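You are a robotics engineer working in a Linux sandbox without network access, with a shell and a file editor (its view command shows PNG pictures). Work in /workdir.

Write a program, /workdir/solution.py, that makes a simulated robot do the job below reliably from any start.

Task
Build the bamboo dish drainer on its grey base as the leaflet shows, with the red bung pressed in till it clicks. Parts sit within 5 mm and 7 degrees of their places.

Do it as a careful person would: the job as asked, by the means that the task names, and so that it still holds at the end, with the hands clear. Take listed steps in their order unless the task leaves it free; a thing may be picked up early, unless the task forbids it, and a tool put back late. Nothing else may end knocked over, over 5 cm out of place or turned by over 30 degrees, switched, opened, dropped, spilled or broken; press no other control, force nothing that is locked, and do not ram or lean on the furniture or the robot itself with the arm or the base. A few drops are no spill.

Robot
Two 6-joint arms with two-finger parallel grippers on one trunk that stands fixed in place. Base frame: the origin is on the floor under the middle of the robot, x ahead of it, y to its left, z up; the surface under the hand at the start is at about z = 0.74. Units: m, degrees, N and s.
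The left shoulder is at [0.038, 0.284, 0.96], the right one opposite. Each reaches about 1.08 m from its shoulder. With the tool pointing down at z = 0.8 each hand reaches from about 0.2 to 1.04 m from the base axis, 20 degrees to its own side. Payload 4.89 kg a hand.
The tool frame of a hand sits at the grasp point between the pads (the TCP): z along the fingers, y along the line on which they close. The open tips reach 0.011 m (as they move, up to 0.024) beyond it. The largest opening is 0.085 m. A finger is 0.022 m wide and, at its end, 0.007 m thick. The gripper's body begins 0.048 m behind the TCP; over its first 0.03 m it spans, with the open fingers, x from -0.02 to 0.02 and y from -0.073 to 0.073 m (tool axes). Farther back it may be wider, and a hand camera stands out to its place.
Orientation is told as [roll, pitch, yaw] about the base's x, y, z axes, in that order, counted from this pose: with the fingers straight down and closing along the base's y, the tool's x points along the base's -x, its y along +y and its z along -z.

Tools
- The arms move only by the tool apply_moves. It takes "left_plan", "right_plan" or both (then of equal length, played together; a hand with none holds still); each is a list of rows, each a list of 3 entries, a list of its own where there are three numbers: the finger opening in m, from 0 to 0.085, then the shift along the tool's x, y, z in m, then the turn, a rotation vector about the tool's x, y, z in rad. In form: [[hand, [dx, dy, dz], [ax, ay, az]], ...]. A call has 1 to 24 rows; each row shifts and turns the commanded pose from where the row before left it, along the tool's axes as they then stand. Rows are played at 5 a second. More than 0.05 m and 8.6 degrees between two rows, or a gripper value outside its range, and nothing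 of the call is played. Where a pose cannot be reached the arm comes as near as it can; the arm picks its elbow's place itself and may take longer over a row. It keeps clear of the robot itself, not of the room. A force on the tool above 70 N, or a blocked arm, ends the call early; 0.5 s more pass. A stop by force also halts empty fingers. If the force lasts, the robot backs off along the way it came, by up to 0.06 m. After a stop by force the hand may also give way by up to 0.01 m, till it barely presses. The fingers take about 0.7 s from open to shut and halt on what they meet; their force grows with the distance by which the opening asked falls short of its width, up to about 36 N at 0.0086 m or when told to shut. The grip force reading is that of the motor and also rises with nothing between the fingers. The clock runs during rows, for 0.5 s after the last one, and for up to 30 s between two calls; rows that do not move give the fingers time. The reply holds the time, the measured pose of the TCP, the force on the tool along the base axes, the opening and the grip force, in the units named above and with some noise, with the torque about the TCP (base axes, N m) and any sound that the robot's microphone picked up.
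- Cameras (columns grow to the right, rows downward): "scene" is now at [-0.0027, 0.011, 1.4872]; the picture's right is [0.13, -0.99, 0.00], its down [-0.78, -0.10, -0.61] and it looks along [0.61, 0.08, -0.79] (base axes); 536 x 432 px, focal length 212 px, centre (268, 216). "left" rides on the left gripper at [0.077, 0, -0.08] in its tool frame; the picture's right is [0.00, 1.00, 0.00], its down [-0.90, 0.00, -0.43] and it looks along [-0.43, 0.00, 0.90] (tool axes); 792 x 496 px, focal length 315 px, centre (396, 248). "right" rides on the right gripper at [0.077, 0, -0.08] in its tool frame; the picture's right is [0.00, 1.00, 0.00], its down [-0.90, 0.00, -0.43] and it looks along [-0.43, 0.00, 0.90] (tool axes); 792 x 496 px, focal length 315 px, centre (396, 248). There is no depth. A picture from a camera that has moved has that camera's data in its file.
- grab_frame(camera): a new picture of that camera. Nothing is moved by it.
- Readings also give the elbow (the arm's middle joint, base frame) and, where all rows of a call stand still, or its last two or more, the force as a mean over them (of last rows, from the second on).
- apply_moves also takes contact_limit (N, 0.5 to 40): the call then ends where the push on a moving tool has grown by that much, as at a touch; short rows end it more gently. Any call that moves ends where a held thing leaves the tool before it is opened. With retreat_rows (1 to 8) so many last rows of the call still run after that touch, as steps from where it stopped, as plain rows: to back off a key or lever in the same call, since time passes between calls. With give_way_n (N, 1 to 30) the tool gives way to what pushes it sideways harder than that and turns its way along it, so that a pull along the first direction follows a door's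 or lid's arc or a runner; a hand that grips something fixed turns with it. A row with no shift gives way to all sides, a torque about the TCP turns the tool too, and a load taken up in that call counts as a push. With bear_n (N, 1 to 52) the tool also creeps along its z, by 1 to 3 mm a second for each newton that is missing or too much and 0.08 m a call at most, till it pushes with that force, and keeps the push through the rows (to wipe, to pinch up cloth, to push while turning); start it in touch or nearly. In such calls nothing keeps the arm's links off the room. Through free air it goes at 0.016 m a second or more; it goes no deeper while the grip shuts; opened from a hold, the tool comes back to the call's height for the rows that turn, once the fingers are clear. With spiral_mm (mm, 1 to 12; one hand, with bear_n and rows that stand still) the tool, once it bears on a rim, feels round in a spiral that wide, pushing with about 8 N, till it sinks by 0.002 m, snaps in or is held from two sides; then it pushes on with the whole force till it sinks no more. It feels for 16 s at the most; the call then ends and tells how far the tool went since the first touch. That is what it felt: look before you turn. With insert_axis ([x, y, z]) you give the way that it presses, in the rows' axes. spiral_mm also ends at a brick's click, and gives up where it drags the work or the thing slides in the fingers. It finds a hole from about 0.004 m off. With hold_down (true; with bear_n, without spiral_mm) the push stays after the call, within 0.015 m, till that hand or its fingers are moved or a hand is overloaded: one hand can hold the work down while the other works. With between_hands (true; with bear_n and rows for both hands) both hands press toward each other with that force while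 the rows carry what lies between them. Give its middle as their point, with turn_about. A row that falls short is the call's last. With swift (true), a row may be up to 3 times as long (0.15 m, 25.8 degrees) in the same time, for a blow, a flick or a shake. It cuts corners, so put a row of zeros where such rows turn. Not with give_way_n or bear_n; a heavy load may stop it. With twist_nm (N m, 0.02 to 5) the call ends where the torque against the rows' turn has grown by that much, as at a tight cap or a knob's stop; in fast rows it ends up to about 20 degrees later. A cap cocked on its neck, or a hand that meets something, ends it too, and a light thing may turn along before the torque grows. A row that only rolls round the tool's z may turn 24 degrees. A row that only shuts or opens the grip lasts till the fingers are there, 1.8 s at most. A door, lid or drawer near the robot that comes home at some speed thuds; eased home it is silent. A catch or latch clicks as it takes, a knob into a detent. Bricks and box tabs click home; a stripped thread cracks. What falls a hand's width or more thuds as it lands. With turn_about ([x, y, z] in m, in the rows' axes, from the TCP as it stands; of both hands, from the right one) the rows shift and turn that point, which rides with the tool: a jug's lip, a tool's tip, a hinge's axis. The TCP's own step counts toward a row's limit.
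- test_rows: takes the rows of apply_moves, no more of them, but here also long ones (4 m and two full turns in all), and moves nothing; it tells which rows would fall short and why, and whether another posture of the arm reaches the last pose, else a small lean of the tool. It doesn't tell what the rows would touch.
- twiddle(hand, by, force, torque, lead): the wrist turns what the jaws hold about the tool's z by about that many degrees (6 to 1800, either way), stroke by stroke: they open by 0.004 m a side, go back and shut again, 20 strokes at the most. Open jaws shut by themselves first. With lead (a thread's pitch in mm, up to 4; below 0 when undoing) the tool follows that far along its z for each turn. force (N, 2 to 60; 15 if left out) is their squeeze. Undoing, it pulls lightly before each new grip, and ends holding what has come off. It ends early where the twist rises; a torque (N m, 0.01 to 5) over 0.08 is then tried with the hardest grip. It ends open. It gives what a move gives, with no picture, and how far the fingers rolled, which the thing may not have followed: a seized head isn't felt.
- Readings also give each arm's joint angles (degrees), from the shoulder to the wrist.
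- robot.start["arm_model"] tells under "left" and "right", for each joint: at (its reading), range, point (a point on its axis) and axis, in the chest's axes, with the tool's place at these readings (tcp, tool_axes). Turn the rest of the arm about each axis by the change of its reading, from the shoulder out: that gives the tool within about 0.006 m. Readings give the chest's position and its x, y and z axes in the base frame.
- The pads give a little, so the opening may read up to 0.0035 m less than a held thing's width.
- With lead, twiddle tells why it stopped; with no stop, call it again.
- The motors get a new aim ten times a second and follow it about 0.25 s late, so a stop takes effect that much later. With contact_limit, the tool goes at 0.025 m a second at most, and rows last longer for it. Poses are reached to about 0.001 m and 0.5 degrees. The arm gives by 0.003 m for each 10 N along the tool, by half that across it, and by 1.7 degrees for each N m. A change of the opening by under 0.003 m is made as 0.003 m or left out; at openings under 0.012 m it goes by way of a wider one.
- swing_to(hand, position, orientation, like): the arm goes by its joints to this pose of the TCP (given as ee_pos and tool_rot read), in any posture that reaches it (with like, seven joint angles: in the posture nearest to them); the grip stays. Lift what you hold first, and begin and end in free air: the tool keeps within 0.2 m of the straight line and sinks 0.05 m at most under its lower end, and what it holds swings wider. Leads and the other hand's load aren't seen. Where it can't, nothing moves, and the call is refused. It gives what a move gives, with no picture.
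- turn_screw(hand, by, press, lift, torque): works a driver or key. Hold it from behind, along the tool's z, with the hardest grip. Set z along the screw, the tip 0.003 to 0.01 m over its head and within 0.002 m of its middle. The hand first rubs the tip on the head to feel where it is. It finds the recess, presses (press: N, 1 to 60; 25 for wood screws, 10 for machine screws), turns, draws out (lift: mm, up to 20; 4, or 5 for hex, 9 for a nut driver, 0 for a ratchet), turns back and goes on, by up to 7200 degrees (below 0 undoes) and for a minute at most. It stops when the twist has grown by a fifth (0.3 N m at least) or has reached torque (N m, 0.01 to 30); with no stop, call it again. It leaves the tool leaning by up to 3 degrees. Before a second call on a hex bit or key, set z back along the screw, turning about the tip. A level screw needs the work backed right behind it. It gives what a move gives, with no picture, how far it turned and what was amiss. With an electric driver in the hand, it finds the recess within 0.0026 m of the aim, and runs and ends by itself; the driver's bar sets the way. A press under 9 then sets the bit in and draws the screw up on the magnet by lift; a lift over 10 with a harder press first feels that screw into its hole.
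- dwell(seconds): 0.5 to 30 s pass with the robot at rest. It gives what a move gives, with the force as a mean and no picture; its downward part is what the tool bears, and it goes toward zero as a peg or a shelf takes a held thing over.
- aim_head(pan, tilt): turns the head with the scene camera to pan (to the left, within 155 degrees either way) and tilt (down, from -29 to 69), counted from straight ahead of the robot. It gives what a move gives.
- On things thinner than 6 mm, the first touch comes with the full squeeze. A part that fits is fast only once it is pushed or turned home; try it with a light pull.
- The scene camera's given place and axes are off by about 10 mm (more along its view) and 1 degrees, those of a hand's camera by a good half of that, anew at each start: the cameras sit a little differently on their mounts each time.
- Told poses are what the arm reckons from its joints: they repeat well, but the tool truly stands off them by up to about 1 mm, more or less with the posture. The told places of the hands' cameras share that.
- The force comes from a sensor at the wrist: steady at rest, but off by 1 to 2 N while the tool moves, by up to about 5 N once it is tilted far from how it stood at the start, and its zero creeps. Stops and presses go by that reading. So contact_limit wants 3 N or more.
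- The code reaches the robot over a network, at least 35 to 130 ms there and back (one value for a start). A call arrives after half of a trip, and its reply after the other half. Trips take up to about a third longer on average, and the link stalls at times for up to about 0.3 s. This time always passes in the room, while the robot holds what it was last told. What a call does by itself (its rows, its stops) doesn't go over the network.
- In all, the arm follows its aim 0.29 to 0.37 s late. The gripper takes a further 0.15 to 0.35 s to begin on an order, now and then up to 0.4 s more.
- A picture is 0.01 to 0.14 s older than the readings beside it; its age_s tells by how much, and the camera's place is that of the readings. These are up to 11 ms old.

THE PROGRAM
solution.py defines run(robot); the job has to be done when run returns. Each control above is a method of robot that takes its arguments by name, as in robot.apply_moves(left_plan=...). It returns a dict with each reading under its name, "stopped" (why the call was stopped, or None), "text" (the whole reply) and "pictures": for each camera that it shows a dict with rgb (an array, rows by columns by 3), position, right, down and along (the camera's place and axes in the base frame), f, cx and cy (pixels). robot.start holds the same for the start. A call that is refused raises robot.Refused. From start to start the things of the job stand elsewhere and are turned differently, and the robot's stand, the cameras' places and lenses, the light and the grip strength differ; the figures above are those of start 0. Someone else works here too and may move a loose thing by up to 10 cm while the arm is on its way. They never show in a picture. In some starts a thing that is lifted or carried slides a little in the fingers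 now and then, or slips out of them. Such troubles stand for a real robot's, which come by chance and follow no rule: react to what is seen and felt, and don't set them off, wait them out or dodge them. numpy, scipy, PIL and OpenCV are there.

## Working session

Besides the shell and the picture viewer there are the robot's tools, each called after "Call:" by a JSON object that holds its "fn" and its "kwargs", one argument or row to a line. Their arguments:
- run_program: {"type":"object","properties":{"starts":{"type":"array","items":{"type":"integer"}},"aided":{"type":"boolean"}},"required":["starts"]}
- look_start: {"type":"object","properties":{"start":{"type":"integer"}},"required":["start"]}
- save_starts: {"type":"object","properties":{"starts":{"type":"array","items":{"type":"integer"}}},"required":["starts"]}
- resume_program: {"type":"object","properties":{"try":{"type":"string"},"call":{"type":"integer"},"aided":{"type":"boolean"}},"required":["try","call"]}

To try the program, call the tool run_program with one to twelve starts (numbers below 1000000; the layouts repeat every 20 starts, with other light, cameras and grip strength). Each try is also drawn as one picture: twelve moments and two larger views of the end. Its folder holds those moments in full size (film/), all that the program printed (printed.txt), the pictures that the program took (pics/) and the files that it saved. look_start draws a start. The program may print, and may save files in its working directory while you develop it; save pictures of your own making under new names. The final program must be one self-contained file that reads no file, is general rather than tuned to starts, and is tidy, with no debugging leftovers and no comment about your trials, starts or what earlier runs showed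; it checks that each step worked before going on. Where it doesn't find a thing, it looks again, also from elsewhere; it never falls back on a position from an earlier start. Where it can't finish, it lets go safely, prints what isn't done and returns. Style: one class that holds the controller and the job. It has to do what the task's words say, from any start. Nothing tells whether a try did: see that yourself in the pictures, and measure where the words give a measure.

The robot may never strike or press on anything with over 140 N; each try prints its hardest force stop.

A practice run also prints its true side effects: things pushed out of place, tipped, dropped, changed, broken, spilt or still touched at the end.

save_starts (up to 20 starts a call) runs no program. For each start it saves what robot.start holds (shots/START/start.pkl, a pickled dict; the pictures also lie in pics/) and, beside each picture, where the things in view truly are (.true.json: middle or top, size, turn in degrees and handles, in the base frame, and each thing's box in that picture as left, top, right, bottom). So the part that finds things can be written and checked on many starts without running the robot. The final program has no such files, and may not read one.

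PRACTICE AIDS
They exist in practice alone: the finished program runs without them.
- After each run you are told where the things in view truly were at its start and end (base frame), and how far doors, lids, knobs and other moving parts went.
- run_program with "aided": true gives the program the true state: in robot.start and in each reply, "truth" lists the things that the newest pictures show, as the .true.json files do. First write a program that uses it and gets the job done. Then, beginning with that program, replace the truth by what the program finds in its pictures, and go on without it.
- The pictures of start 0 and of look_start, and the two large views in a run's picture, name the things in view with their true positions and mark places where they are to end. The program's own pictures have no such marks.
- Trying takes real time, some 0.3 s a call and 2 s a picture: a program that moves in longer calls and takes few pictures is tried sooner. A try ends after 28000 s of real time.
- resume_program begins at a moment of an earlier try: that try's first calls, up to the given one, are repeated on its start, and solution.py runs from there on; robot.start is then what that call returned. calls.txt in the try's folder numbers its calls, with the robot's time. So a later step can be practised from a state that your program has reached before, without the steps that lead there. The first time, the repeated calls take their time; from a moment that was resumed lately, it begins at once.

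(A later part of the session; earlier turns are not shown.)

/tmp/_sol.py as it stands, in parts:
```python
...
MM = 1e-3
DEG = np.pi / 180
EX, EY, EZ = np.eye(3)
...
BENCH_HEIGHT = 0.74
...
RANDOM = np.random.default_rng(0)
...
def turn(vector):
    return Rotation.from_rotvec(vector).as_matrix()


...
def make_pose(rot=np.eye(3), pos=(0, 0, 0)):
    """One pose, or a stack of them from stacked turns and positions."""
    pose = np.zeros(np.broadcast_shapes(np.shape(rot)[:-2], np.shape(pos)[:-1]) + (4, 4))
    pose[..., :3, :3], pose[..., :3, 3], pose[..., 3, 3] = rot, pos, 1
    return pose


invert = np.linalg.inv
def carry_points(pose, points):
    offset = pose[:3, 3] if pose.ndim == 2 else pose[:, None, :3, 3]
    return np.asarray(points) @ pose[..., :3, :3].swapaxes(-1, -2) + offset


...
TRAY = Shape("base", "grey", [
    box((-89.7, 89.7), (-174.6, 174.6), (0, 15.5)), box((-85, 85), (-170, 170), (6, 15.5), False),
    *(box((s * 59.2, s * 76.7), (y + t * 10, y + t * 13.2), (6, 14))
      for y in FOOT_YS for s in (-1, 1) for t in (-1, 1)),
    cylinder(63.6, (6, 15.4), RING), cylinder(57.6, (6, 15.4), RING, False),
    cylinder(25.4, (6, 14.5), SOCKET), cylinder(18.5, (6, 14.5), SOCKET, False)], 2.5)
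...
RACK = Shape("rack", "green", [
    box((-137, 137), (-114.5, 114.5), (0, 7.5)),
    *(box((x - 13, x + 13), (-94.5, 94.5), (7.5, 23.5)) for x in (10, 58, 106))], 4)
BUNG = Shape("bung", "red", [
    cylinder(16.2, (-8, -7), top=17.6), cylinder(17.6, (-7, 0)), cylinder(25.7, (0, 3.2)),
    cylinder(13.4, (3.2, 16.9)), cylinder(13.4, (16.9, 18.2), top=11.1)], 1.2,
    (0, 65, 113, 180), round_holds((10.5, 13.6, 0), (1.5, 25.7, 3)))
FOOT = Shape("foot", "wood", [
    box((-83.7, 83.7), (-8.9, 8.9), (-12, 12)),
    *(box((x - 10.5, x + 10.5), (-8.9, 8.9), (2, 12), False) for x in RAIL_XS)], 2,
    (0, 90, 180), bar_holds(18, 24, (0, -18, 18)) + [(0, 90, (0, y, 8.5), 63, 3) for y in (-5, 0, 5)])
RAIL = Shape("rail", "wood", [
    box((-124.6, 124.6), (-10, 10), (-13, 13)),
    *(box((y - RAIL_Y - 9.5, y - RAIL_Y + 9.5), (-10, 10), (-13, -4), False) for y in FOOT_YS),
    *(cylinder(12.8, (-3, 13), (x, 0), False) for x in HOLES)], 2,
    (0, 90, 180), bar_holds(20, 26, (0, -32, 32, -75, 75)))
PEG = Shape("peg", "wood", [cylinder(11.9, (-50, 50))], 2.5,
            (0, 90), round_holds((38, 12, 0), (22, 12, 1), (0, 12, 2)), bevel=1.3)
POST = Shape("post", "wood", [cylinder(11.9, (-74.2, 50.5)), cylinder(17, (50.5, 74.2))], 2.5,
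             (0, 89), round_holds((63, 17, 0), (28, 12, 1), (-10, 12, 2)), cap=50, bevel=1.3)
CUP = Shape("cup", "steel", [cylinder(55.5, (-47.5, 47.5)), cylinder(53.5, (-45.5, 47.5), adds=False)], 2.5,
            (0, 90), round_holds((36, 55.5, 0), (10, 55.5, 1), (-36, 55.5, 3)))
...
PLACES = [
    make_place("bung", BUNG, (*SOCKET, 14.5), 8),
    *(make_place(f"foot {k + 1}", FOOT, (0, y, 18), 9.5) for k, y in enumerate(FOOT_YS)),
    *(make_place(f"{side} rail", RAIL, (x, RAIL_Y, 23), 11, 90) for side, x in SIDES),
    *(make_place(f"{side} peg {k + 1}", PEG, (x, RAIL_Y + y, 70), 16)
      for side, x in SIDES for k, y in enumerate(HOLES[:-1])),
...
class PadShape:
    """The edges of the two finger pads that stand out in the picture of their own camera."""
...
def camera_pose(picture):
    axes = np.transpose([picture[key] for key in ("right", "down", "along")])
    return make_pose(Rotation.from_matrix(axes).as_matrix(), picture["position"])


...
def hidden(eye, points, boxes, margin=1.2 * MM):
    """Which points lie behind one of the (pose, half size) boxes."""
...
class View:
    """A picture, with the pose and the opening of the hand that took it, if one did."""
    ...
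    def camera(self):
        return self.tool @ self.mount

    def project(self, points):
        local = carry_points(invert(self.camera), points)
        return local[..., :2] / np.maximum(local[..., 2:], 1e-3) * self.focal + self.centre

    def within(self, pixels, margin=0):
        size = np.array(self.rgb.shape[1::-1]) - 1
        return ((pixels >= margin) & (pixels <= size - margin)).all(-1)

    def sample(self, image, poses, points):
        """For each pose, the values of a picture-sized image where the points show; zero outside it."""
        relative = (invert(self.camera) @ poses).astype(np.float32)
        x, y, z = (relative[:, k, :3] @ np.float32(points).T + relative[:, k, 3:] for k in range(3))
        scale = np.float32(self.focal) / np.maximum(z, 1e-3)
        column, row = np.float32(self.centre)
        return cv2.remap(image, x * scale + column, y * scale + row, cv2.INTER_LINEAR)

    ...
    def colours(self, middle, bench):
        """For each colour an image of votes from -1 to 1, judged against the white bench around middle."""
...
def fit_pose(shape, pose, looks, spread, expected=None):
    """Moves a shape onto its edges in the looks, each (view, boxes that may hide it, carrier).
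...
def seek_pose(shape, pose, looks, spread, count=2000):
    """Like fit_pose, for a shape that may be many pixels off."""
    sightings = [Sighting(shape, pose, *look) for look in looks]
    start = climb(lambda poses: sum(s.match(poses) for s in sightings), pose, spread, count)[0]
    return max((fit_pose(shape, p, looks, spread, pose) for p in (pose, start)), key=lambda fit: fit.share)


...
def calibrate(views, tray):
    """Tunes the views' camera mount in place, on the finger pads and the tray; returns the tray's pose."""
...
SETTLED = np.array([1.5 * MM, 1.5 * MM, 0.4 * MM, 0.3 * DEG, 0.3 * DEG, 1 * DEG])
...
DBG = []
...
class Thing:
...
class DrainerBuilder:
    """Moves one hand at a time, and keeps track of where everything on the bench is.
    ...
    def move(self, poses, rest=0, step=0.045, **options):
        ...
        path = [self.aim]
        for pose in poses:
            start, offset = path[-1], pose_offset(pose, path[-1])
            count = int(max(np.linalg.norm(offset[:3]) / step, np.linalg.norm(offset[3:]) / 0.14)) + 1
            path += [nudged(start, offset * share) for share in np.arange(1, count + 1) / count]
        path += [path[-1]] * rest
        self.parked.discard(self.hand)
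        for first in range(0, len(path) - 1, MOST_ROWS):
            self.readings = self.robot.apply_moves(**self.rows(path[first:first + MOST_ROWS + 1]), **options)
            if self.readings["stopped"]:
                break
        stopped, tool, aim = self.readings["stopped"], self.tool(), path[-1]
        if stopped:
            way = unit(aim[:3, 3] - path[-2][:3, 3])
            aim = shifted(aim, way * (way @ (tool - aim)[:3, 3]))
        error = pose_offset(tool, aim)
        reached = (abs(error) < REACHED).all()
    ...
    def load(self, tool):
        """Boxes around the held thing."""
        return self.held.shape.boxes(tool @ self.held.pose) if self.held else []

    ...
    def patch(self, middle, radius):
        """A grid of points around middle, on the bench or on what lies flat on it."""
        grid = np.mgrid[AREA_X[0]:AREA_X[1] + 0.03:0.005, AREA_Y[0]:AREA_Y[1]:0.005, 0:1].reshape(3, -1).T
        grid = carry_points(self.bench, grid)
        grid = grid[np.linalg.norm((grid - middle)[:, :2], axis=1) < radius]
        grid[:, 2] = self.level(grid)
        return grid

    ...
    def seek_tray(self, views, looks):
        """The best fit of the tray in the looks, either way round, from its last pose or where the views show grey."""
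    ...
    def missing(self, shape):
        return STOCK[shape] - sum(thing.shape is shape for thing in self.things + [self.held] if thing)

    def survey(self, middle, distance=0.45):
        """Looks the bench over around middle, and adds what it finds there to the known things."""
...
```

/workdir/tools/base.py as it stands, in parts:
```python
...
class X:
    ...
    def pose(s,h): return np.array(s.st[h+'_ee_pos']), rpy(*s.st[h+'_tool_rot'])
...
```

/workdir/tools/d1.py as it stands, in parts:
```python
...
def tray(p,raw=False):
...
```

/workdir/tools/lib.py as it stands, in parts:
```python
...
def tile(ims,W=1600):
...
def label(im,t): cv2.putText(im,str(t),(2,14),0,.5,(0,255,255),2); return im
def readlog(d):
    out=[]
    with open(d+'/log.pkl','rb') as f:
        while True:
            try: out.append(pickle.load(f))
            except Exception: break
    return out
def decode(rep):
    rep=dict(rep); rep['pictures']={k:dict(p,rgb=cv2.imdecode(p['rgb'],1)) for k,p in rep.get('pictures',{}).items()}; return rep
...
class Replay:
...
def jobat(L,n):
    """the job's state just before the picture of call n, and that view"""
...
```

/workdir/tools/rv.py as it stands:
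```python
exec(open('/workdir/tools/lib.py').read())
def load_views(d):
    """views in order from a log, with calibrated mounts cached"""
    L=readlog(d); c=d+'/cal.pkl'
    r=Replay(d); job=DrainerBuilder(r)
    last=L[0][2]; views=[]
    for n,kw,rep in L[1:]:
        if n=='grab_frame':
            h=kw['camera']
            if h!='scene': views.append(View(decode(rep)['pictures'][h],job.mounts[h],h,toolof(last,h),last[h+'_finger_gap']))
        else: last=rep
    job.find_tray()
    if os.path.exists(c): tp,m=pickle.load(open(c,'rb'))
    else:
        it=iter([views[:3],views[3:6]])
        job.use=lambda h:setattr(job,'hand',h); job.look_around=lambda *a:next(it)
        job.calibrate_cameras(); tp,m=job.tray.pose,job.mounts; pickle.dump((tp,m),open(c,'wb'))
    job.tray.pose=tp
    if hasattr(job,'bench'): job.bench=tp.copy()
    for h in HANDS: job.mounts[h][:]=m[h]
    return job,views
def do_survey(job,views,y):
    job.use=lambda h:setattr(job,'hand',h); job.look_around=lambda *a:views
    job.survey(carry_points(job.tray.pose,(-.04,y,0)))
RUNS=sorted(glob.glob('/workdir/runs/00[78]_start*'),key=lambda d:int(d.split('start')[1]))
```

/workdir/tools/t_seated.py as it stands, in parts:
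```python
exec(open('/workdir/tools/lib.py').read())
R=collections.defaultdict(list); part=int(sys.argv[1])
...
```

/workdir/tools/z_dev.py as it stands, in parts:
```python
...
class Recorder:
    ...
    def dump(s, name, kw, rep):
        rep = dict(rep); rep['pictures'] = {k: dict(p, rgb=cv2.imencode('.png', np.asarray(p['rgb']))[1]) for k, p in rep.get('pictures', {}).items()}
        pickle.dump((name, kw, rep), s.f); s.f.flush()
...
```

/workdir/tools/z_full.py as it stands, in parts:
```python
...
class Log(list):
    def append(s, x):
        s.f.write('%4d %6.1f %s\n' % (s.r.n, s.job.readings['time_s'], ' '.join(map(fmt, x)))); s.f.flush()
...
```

View /workdir/v/a.png

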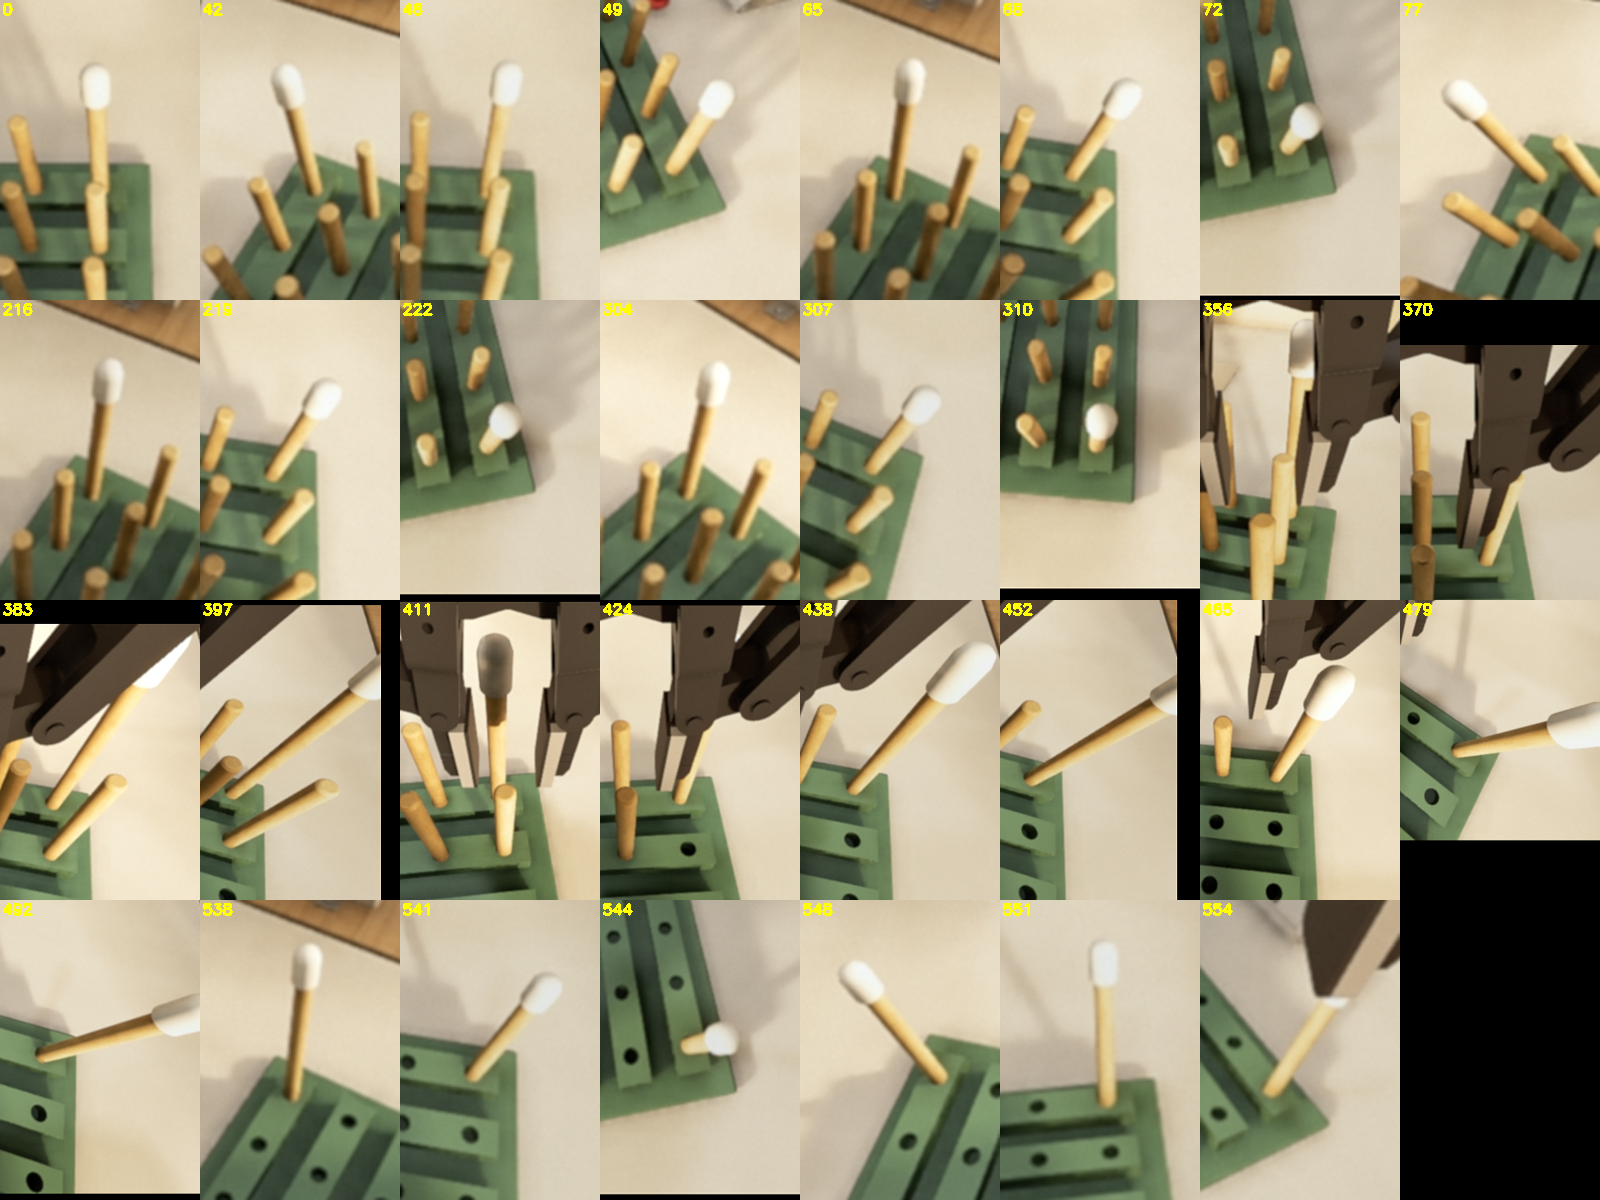

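```bash
cd /workdir && cat > tools/t_1002.py <<'EOF'
exec(open('/workdir/tools/lib.py').read())
d='/workdir/runs/032_start1002/pics/'
L=readlog('/workdir/runs/031_start500')
start=decode(L[0][2])
job=DrainerBuilder(SimpleNamespace(start=start,Refused=Replay.Refused))
def pic(n,h='right'):
    j=json.load(open(d+'%03d_%s.json'%(n,h))); j['rgb']=cv2.imread(d+'%03d_%s.png'%(n,h))[...,::-1].copy(); return j
def view(n,gap=0.0852,h='right'):
    p=pic(n,h); return View(p,job.mounts[h],camera_pose(p)@invert(job.told[h]),gap)
job.hand='right'
job.bench=make_pose(pos=(0.581,0.108,0.74)); job.tray=Thing(TRAY,job.bench); job.things=[job.tray]
gaps=[r[2]['right_finger_gap'] for r in L[:14] if r[0]=='apply_moves' and 'right_plan' in r[1]][-3:]
vs=[view(n,g) for n,g in zip((7,11,14),gaps)]
mount=job.mounts['right']
pads=seek_pose(PadShape(vs[0].gap),np.eye(4),[(vs[0],(),vs[0].tool)],np.repeat([8*MM,0.3*DEG],3),20000)
mount[:]=invert(pads.pose)@mount
looks=job.looks(vs,job.tray)
job.bench=job.tray.pose=calibrate(vs,job.seek_tray(vs,looks[1:2]).pose)
print(gaps,job.bench[:3,3],[fit_pose(TRAY,job.bench,[l],SETTLED).share for l in looks])
EOF
cat > /tmp/t.py <<'EOF'
exec(open('/workdir/tools/t_1002.py').read())
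ims=[]
for ns,mid in (((42,46,49),(-0.04,-0.37,0)),((538,541,544),(0.04,-0.3,0)),((548,551,554),(-0.12,-0.45,0))):
    middle=carry_points(job.bench,mid)
    for n in ns:
        v=view(n); c=v.colours(middle,job.bench)['wood']
        u=v.project(np.array([0.637,-0.31,0.823])).astype(int)+200
        a=cv2.copyMakeBorder(v.rgb[...,::-1].astype('u1'),200,200,200,200,0); b=cv2.copyMakeBorder(np.dstack([(c*127+128).astype('u1')]*3),200,200,200,200,0)
        ims.append(label(np.hstack([cv2.resize(x[u[1]-80:u[1]+80,u[0]-65:u[0]+65][::-1,::-1],None,fx=2,fy=2,interpolation=0) for x in (a,b)]),n))
cv2.imwrite('/workdir/v/a.png',tile(ims))
EOF
OMP_NUM_THREADS=1 python3 /tmp/t.py
```

```text
[0.0505, 0.0252, 0.0252] [0.59 0.1  0.73] [np.float64(0.26011082211581577), np.float64(0.6344165817784821), np.float64(0.5944131646338168)]
```

View /workdir/v/a.png

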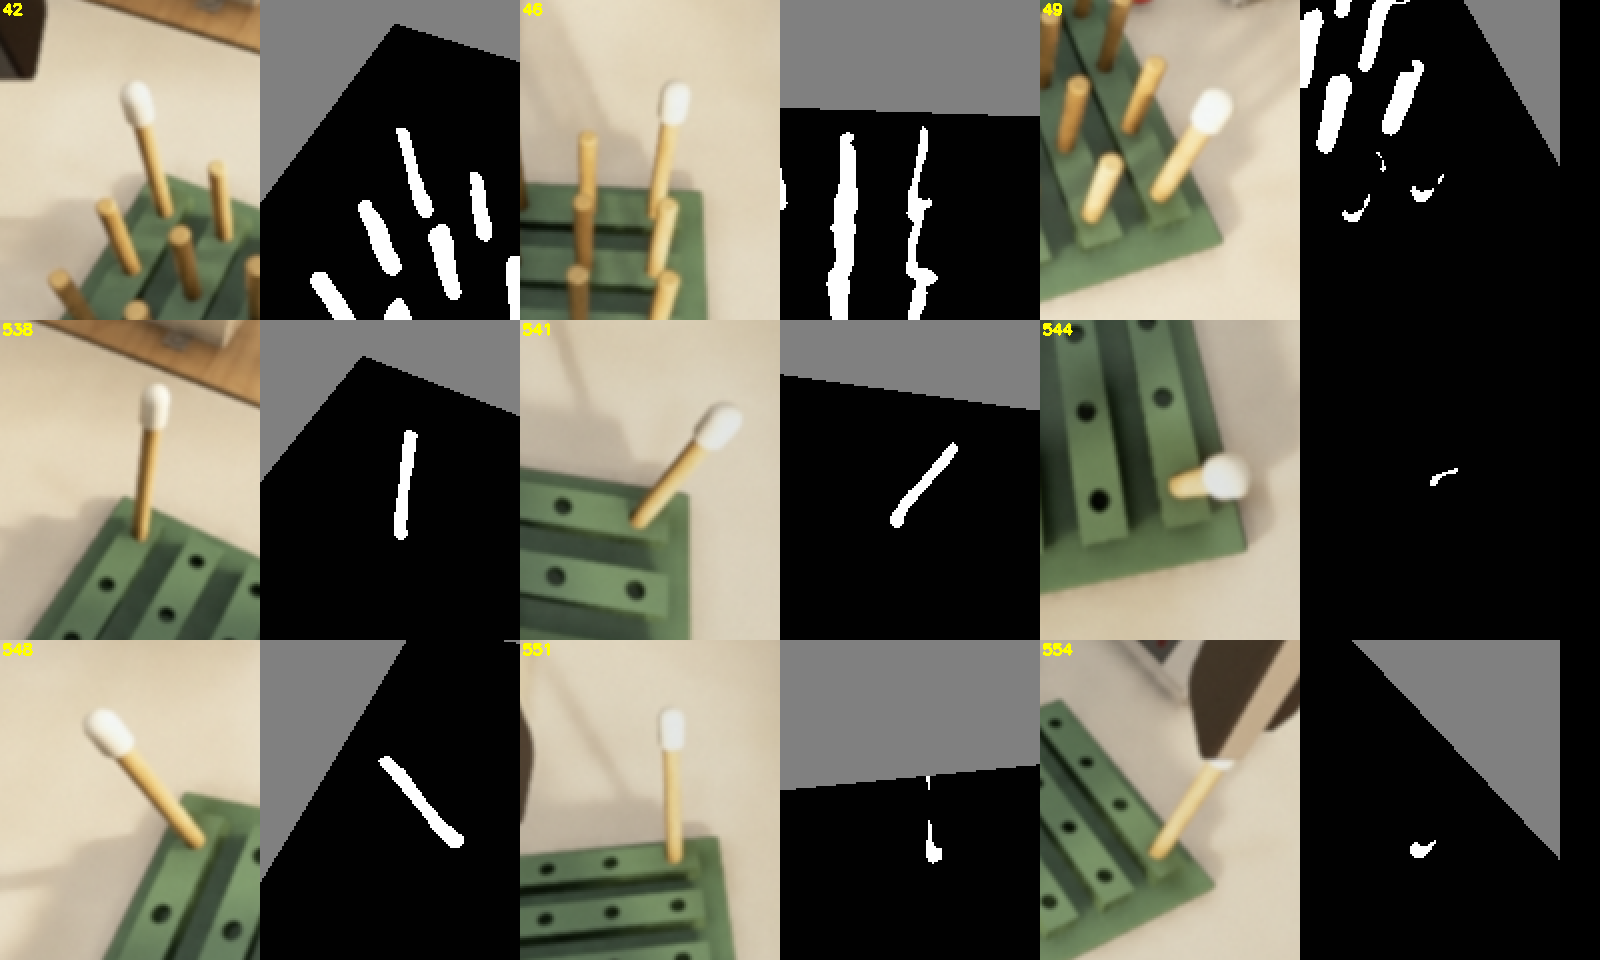

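```bash
cd /workdir && sed -i 's/^gaps=.*/gaps=[0.0852,0.0505,0.0252]/' tools/t_1002.py && ls runs/*/log.pkl | wc -l && ls -d runs/0[23]* | tr '\n' ' ' && cat tools/t_survey.py | head -60 && cat tools/t_disc.py | head -40
```

```text
112
runs/020_start308 runs/020_start309 runs/020_start310 runs/020_start312 runs/020_start315 runs/020_start317 runs/020_start318 runs/020_start319 runs/021_start312 runs/022_start318 runs/023_start107 runs/024_start318 runs/025_start400 runs/025_start401 runs/025_start402 runs/025_start403 runs/025_start404 runs/025_start405 runs/025_start406 runs/025_start407 runs/025_start409 runs/025_start412 runs/025_start416 runs/025_start417 runs/026_start409 runs/027_start400 runs/027_start404 runs/027_start409 runs/027_start417 runs/028_start400 runs/028_start404 runs/028_start409 runs/029_start404 runs/029_start409 runs/030_start404 runs/031_start500 runs/031_start501 runs/031_start508 runs/031_start509 runs/031_start510 runs/031_start511 runs/031_start513 runs/031_start514 runs/031_start515 runs/031_start517 runs/031_start518 runs/031_start519 runs/032_start1001 runs/032_start1002 runs/032_start1003 runs/032_start1004 runs/032_start1005 runs/032_start1006 runs/032_start1007 runs/032_start1009 runs/032_start1012 runs/032_start1016 runs/032_start1017 runs/032_start1018 exec(open('tools/rv.py').read())
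def truth(k):
    out=[]
    T=json.load(open(glob.glob(f'shots/{k}/pics/*scene.true.json')[0]))
    return T if isinstance(T,list) else T.get('things',T)
for d in RUNS[int(sys.argv[1])::2]:
    job,views=load_views(d); k=int(d.split('start')[1])
    if len(views)<12: continue
    DBG.clear()
    t=time.time(); do_survey(job,views[6:9],.38); do_survey(job,views[9:12],-.37)
    E=[]; DBG[:]=[x for x in DBG if x[0]!="review"]
    for T in truth(k):
        c=[np.array(x.centre-T['centre'])*1000 for x in job.things if x.shape.name in T['name'].split()[-1]]
        E.append(min(c,key=np.linalg.norm) if c else np.ones(3)*99)
    E=np.array(E)
    print(k,round(time.time()-t),{s.name: job.missing(s) for s in STOCK if job.missing(s)},'maxerr',abs(E).max(0),{n:round(float(min(s for m,s,*c in DBG if m==n)),2) for n,*_ in DBG})
    for n,s,c,p,h in DBG:
        if s<.8 and n not in ("mat","rack"): print("    ",n,round(s,2),c,(p[:3,3]-job.tray.centre)*1000,p[:3,2],h)
    pickle.dump([(t.shape.name,t.pose) for t in job.things],open(d+'/things.pkl','wb'))
    ims=[]
    for v in views[6:12]:
        near=[t for t in job.things if t.shape is not TRAY and (t.centre[1]>job.tray.centre[1])==(v.hand=='left')]
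        ims.append(draw(v,[(t.shape,t.pose,job.looks([v],t)[0][1],np.eye(4)) for t in near],2))
    cv2.imwrite('v/sv%s.png'%k,tile(ims,1900))
# offline calibration and discovery on logged first surveys: t_disc.py part seeds runs...
exec(open('/workdir/tools/lib.py').read())
def truth(k):
    T=json.load(open(glob.glob(f'shots/{k%20}/pics/*scene.true.json')[0])); return T if isinstance(T,list) else T.get('things',T)
runs=sorted(sum((glob.glob('runs/%s*'%r) for r in sys.argv[3:]),[]))
for d in runs[int(sys.argv[1])::2]:
    L=readlog(d); P=[n for n in range(len(L)) if L[n][0]=="grab_frame" and L[n][1]["camera"]!="scene"]; k=int(d.split('start')[1])
    if len(P)<12 or 'snap' not in L[P[6]][2]: continue
    for seed in range(int(sys.argv[2])):
        RANDOM=np.random.default_rng(seed); DBG.clear(); t=time.time()
        job=jobat(L,P[0])[0]; job.use=lambda h:None; pics=iter(P)
        def look_around(*a):
            out=[]
            for _ in range(3):
                v=jobat(L,next(pics))[1]; c=jobat(L,P[0])[0]
                out.append(v); v.mount=job.mounts[v.hand]
                sn=[L[n][2]['snap'] for n in P][look_around.n]; look_around.n+=1
                fix=job.corrections[v.hand]@invert(sn.get('corrections',{v.hand:np.eye(4)})[v.hand])
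                v.tool=fix@v.tool; v.hand_boxes=[(fix@p,h) for p,h in v.hand_boxes]
            return out
        look_around.n=0; job.look_around=look_around
        try: job.calibrate_arms()
        except Mishap as e: print(d,e); continue
        for y in (.38,-.37): job.survey(carry_points(job.bench,(-.04,y,0)))
        E=[]; X=[x for x in DBG if x[0] in SHAPES]; C=[x for x in DBG if x[0]=='cal']
        for T in truth(k):
            c=[np.array(x.centre-T['centre'])*1000 for x in job.things if x.shape.name in T['name'].split()[-1]]
            E.append(min(c,key=np.linalg.norm) if c else np.ones(3)*99)
        print(d[5:].replace('_start','s'),round(time.time()-t),'cal',[round(100*min(c[3:])) for c in C],((C[1][2]-C[0][2])[:3,3]*1000).round(1),{s.name: job.missing(s) for s in STOCK if job.missing(s)},'err',abs(np.array(E)).max(0).round(1),' '.join('%s%.0f'%(n[:3],100*min(s for m,s,*c in X if m==n)) for n in sorted({x[0] for x in X})),'up',[round(float(t.pose[2,2]),1) for t in job.things if t.shape in(FOOT,RAIL,CUP,BUNG) and t.pose[2,2]<.97],flush=True)
```

```bash
cd /workdir && cat > tools/t_wood.py <<'EOF'
# pixel statistics of wood and of the bench in survey views
exec(open('/workdir/tools/t_1002.py').read())
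job1002=job
def feats(v,middle):
    grid=np.mgrid[-0.2:0.2:30j,-0.25:0.25:40j,0:0:1j].reshape(3,-1).T+(*middle[:2],BENCH_HEIGHT)
    top=v.sample(v.rgb,np.eye(4)[None],grid)[0][v.within(v.project(grid))]
    white=np.median(top[top.min(1)>=np.percentile(top.min(1),65)],0)
    return white
def collect(job,v,middle,tag):
    white=feats(v,middle); out=[]
    eye=v.camera[:3,3]
    for t in job.things:
        if t.shape in (PEG,POST):
            pts=carry_points(t.pose,np.outer(np.linspace(-30,42,10),EZ)*MM); 
        elif t.shape in (FOOT,RAIL):
            pts=carry_points(t.pose,np.c_[np.linspace(-75,75,12),np.zeros(12),np.full(12,-6. if t.shape is FOOT else 0)]*MM)
        else: continue
        px=v.project(pts); ok=v.within(px,4)&~hidden(eye,pts,job.looks([v],t)[0][1])&(np.linalg.norm((pts-middle)[:,:2],axis=1)<0.3)
        if ok.any(): out.append((tag,t.shape.name,white,v.sample(v.rgb,np.eye(4)[None],pts[ok])[0]))
    pts=job.patch(middle,0.3); pts=pts[RANDOM.permutation(len(pts))[:600]]; pts=pts[pts[:,2]<job.bench[2,3]+MM]
    ok=v.within(v.project(pts),4)&~hidden(eye,pts,job.looks([v])[0][1],4*MM)
    if ok.any(): out.append((tag,'bench',white,v.sample(v.rgb,np.eye(4)[None],pts[ok])[0]))
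    return out
D=[]
for d in sorted(glob.glob('runs/0[1-3]*')):
    if not os.path.exists(d+'/log.pkl'): continue
    L=readlog(d); P=[n for n in range(len(L)) if L[n][0]=="grab_frame" and L[n][1]["camera"]!="scene"]
    if len(P)<14 or 'snap' not in L[P[12]][2]: continue
    try: job=jobat(L,P[12])[0]
    except Exception as e: continue
    if len(job.things)<21: continue
    for i,n in enumerate(P[6:12]):
        v=jobat(L,n)[1]
        D+=collect(job,v,carry_points(job.bench,(-.04,.38 if v.hand=='left' else -.37,0)),d[5:]+':%d'%n)
job=job1002; d='/workdir/runs/032_start1002/pics/'
for p in [(0.636,-0.207),(0.636,-0.257),(0.589,-0.157),(0.588,-0.207),(0.588,-0.257),(0.587,-0.307),(0.541,-0.156),(0.54,-0.206),(0.54,-0.256),(0.539,-0.306)]: job.things.append(Thing(PEG,make_pose(pos=(*p,0.799))))
for p in [(0.637,-0.157),(0.635,-0.307)]: job.things.append(Thing(POST,make_pose(pos=(*p,0.823))))
job.things.append(Thing(RACK,make_pose(turn(-DEG*EZ),(0.53,-0.231,0.74))))
for n in (42,46,49,65,68,72,77,216,219,222): D+=collect(job,view(n),carry_points(job.bench,(-.04,-.37,0)),'1002:%d'%n)
pickle.dump(D,open('/tmp/wood.pkl','wb')); print(len(D),len({x[0].split(':')[0] for x in D}))
EOF
time OMP_NUM_THREADS=1 python3 tools/t_wood.py && cat > /tmp/t.py <<'EOF'
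exec(open('/workdir/tools/lib.py').read())
D=pickle.load(open('/tmp/wood.pkl','rb'))
def F(x):
    l=np.log(x[3]/x[2]+0.04); return np.c_[l[:,0]-l[:,1],l[:,2]-l[:,1],l.mean(1),x[3].max(1),l[:,0]]
def plot(sel,fx,fy,xr,yr,name):
    im=np.zeros((500,780,3),'f4')
    for kind,ch in ((('bench',),0),(('peg','post'),1),(('foot','rail'),2)):
        X=[F(x) for x in D if x[1] in kind and sel(x)]
        if not X: continue
        X=np.vstack(X); h=np.histogram2d(fy(X),fx(X),(250,390),(yr,xr))[0]
        im[...,ch]=cv2.resize(np.where(h>0,90+np.log1p(h)*40,0)[::-1].astype('f4'),(780,500),interpolation=0)
    im=np.clip(im,0,255).astype('u1')
    for y in np.arange(round(yr[0],1),yr[1],0.1):
        r=int(500*(1-(y-yr[0])/(yr[1]-yr[0]))); im[max(r-1,0):r,::4]=160; cv2.putText(im,'%.1f'%y,(2,r),0,.4,(255,255,255))
    for x in np.linspace(*xr,8):
        c=int(780*(x-xr[0])/(xr[1]-xr[0])); im[::4,c:c+1]=160; cv2.putText(im,'%.1f'%x,(c,495),0,.4,(255,255,255))
    return label(im,name)
ims=[]
for sel,nm in ((lambda x:True,'all'),(lambda x:x[0].startswith('1002'),'1002')):
    ims.append(plot(sel,lambda X:X[:,4],lambda X:X[:,0]-X[:,1],(-1.0,0.4),(-0.2,1.1),nm+' warm vs R level'))
    ims.append(plot(sel,lambda X:X[:,4],lambda X:X[:,0],(-1.0,0.4),(-0.15,0.5),nm+' red vs R level'))
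cv2.imwrite('/workdir/v/a.png',tile(ims))
EOF
python3 /tmp/t.py
```

```text
[0.0852, 0.0505, 0.0252] [0.58 0.11 0.74] [np.float64(0.8592271329579085), np.float64(0.9195544407922646), np.float64(0.8092836251953603)]
4901 90
real	0m27.667s
user	0m25.307s
sys	0m2.229s
```

View /workdir/v/a.png

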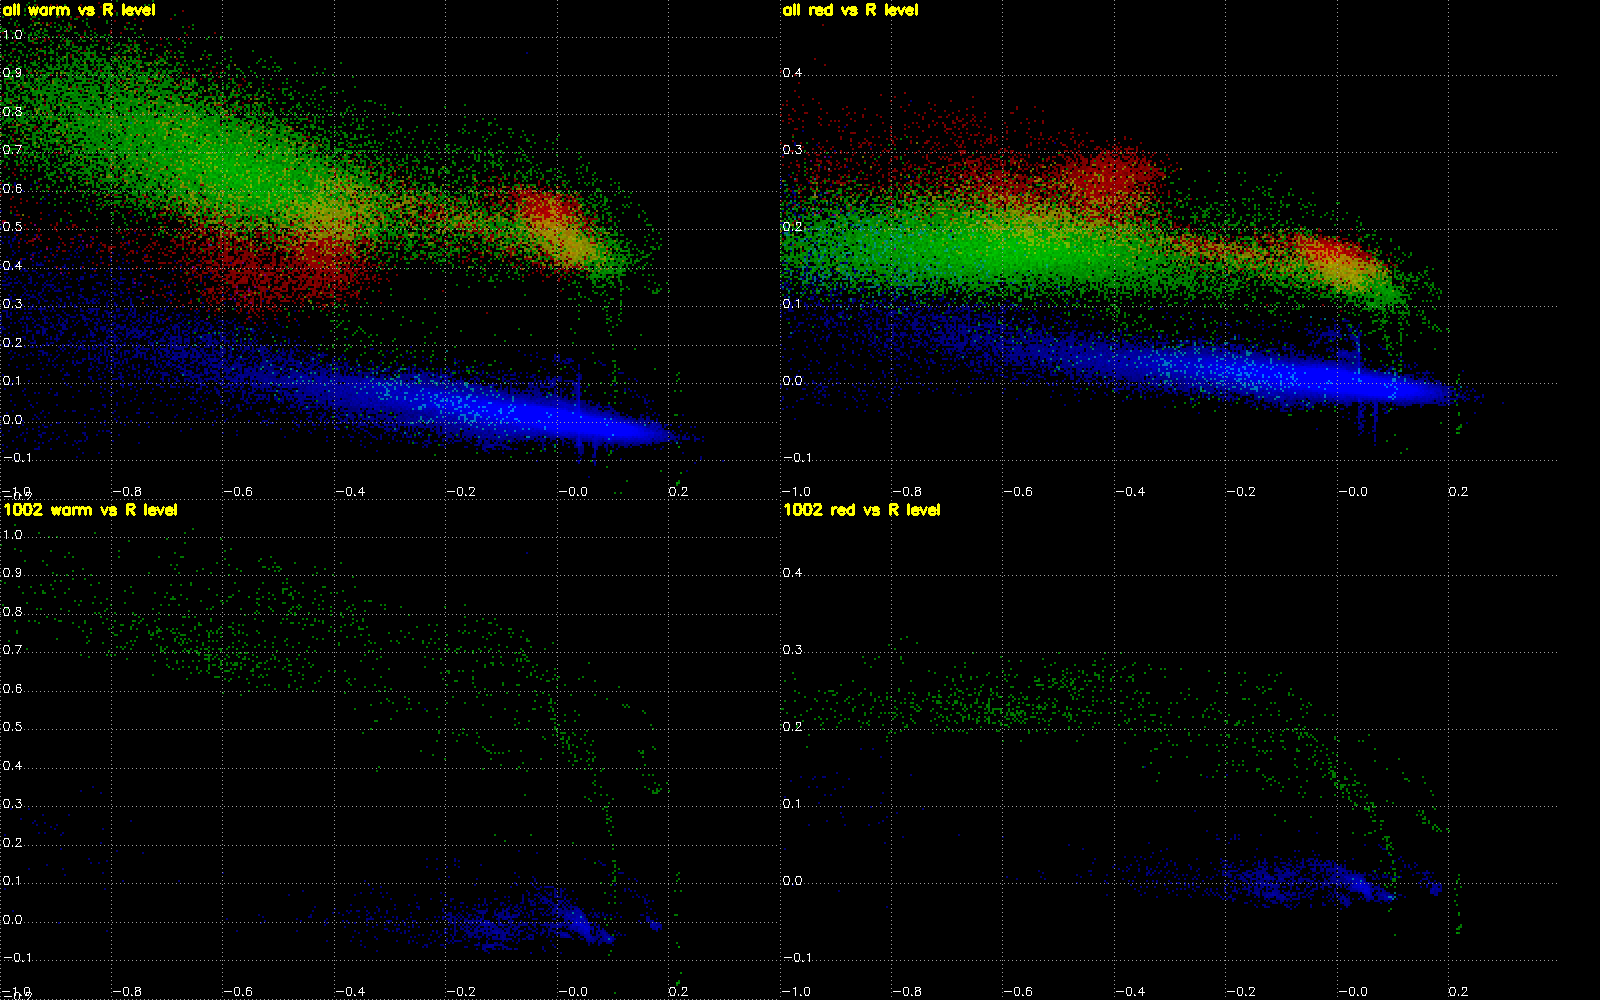

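```bash
cd /workdir && cp -r src /tmp/src_032 && mkdir -p finals/src_032 && cp src/* finals/src_032/ && cat > /tmp/t1002.py <<'EOF'
exec(open('/workdir/tools/t_1002.py').read())
job.use=lambda h:None
def run(ns,mid,fresh):
    job.look_around=lambda *a:[view(n) for n in ns]
    DBG.clear(); t=time.time(); job.survey(carry_points(job.bench,mid))
    print(ns,round(time.time()-t,1),{s.name:job.missing(s) for s in (RACK,PEG,POST,CUP,BUNG)},[(x[0],round(x[1],2),x[2]) for x in DBG if x[0]=='post'])
for seed in range(2):
  RANDOM=np.random.default_rng(seed)
  for ns,mid in (((42,46,49),(-.04,-.37,0)),((65,68,72),(.04,-.3,0)),((77,80,84),(-.12,-.45,0)),((538,541,544),(.04,-.3,0)),((548,551,554),(-.12,-.45,0)),((518,521,525),(-.04,-.37,0))):
    job.things=[job.tray]; run(ns,mid,True)
EOF
OMP_NUM_THREADS=1 python3 /tmp/t1002.py
```

```text
[0.0852, 0.0505, 0.0252] [0.58 0.11 0.74] [np.float64(0.8592271329579085), np.float64(0.9195544407922646), np.float64(0.8092836251953603)]
(42, 46, 49) 9.5 {'rack': 0, 'peg': 1, 'post': 1, 'cup': 0, 'bung': 0} [('post', np.float64(0.91), 318)]
(65, 68, 72) 8.7 {'rack': 0, 'peg': 0, 'post': 1, 'cup': 0, 'bung': 0} [('post', np.float64(0.93), 317)]
(77, 80, 84) 7.1 {'rack': 0, 'peg': 1, 'post': 1, 'cup': 0, 'bung': 1} [('post', np.float64(0.87), 255)]
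(538, 541, 544) 18.4 {'rack': 0, 'peg': 10, 'post': 1, 'cup': 0, 'bung': 0} [('post', np.float64(0.84), 208)]
(548, 551, 554) 5.8 {'rack': 0, 'peg': 9, 'post': 1, 'cup': 0, 'bung': 0} []
(518, 521, 525) 15.3 {'rack': 0, 'peg': 10, 'post': 2, 'cup': 0, 'bung': 0} []
(42, 46, 49) 9.9 {'rack': 0, 'peg': 1, 'post': 1, 'cup': 0, 'bung': 0} [('post', np.float64(0.91), 319)]
(65, 68, 72) 8.4 {'rack': 0, 'peg': 0, 'post': 1, 'cup': 0, 'bung': 0} [('post', np.float64(0.92), 312)]
(77, 80, 84) 7.5 {'rack': 0, 'peg': 1, 'post': 1, 'cup': 0, 'bung': 1} [('post', np.float64(0.87), 258)]
(538, 541, 544) 21.0 {'rack': 0, 'peg': 10, 'post': 1, 'cup': 0, 'bung': 0} [('post', np.float64(0.83), 208)]
(548, 551, 554) 5.5 {'rack': 0, 'peg': 9, 'post': 1, 'cup': 0, 'bung': 0} []
(518, 521, 525) 12.7 {'rack': 0, 'peg': 10, 'post': 1, 'cup': 0, 'bung': 0} [('post', np.float64(0.78), 261)]
```

```bash
cd /workdir && cat > /tmp/t1002b.py <<'EOF'
exec(open('/workdir/tools/t_1002.py').read())
job.use=lambda h:None
def run(ns,mid):
    job.look_around=lambda *a:[view(n) for n in ns]
    DBG.clear(); t=time.time(); job.survey(carry_points(job.bench,mid))
    print(ns,round(time.time()-t,1),{s.name:job.missing(s) for s in (RACK,PEG,POST,CUP,BUNG)},[(x[0],round(x[1],2),x[2],x[3][:3,3]*1000,x[3][:3,2]) for x in DBG if x[0]=='post'])
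run((42,46,49),(-.04,-.37,0))
keep=[t for t in job.things if t.shape in (RACK,CUP)]
print([(t.shape.name,t.centre*1000) for t in keep])
for seed in range(2):
  RANDOM=np.random.default_rng(seed)
  for ns,mid in (((518,521,525),(-.04,-.37,0)),((538,541,544),(.04,-.3,0)),((548,551,554),(-.12,-.45,0)),((579,582,585),(-.04,-.37,0)),((599,602,605),(.04,-.3,0)),((609,612,615),(-.12,-.45,0)),((659,663,666),(.04,-.3,0)),((721,724,727),(.04,-.3,0))):
    job.things=[job.tray]+[Thing(t.shape,t.pose.copy()) for t in keep]+[Thing(p.shape,job.tray.pose@p.pose) for p in PLACES[:-2]]; run(ns,mid)
EOF
OMP_NUM_THREADS=1 python3 /tmp/t1002b.py
```

```text
[0.0852, 0.0505, 0.0252] [0.58 0.11 0.74] [np.float64(0.8592271329579085), np.float64(0.9195544407922646), np.float64(0.8092836251953603)]
(42, 46, 49) 10.7 {'rack': 0, 'peg': 1, 'post': 1, 'cup': 0, 'bung': 0} [('post', np.float64(0.91), 318, array([ 637.69, -158.29,  823.19]), array([-0.01,  0.  ,  1.  ]))]
[('rack', array([ 531.17, -231.62,  739.94])), ('cup', array([ 455.64, -156.41,  796.23]))]
(518, 521, 525) 2.1 {'rack': 0, 'peg': 0, 'post': 1, 'cup': 0, 'bung': 0} []
(538, 541, 544) 1.9 {'rack': 0, 'peg': 0, 'post': 1, 'cup': 0, 'bung': 0} []
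(548, 551, 554) 1.9 {'rack': 0, 'peg': 0, 'post': 1, 'cup': 0, 'bung': 0} []
(579, 582, 585) 2.1 {'rack': 0, 'peg': 0, 'post': 1, 'cup': 0, 'bung': 0} []
(599, 602, 605) 1.8 {'rack': 0, 'peg': 0, 'post': 1, 'cup': 0, 'bung': 0} []
(609, 612, 615) 1.8 {'rack': 0, 'peg': 0, 'post': 1, 'cup': 0, 'bung': 0} []
(659, 663, 666) 1.9 {'rack': 0, 'peg': 0, 'post': 1, 'cup': 0, 'bung': 0} []
(721, 724, 727) 1.8 {'rack': 0, 'peg': 0, 'post': 1, 'cup': 0, 'bung': 0} []
(518, 521, 525) 2.2 {'rack': 0, 'peg': 0, 'post': 1, 'cup': 0, 'bung': 0} []
(538, 541, 544) 2.0 {'rack': 0, 'peg': 0, 'post': 1, 'cup': 0, 'bung': 0} []
(548, 551, 554) 1.9 {'rack': 0, 'peg': 0, 'post': 1, 'cup': 0, 'bung': 0} []
(579, 582, 585) 2.1 {'rack': 0, 'peg': 0, 'post': 1, 'cup': 0, 'bung': 0} []
(599, 602, 605) 1.9 {'rack': 0, 'peg': 0, 'post': 1, 'cup': 0, 'bung': 0} []
(609, 612, 615) 1.9 {'rack': 0, 'peg': 0, 'post': 1, 'cup': 0, 'bung': 0} []
(659, 663, 666) 1.9 {'rack': 0, 'peg': 0, 'post': 1, 'cup': 0, 'bung': 0} []
(721, 724, 727) 2.0 {'rack': 0, 'peg': 0, 'post': 1, 'cup': 0, 'bung': 0} []
```

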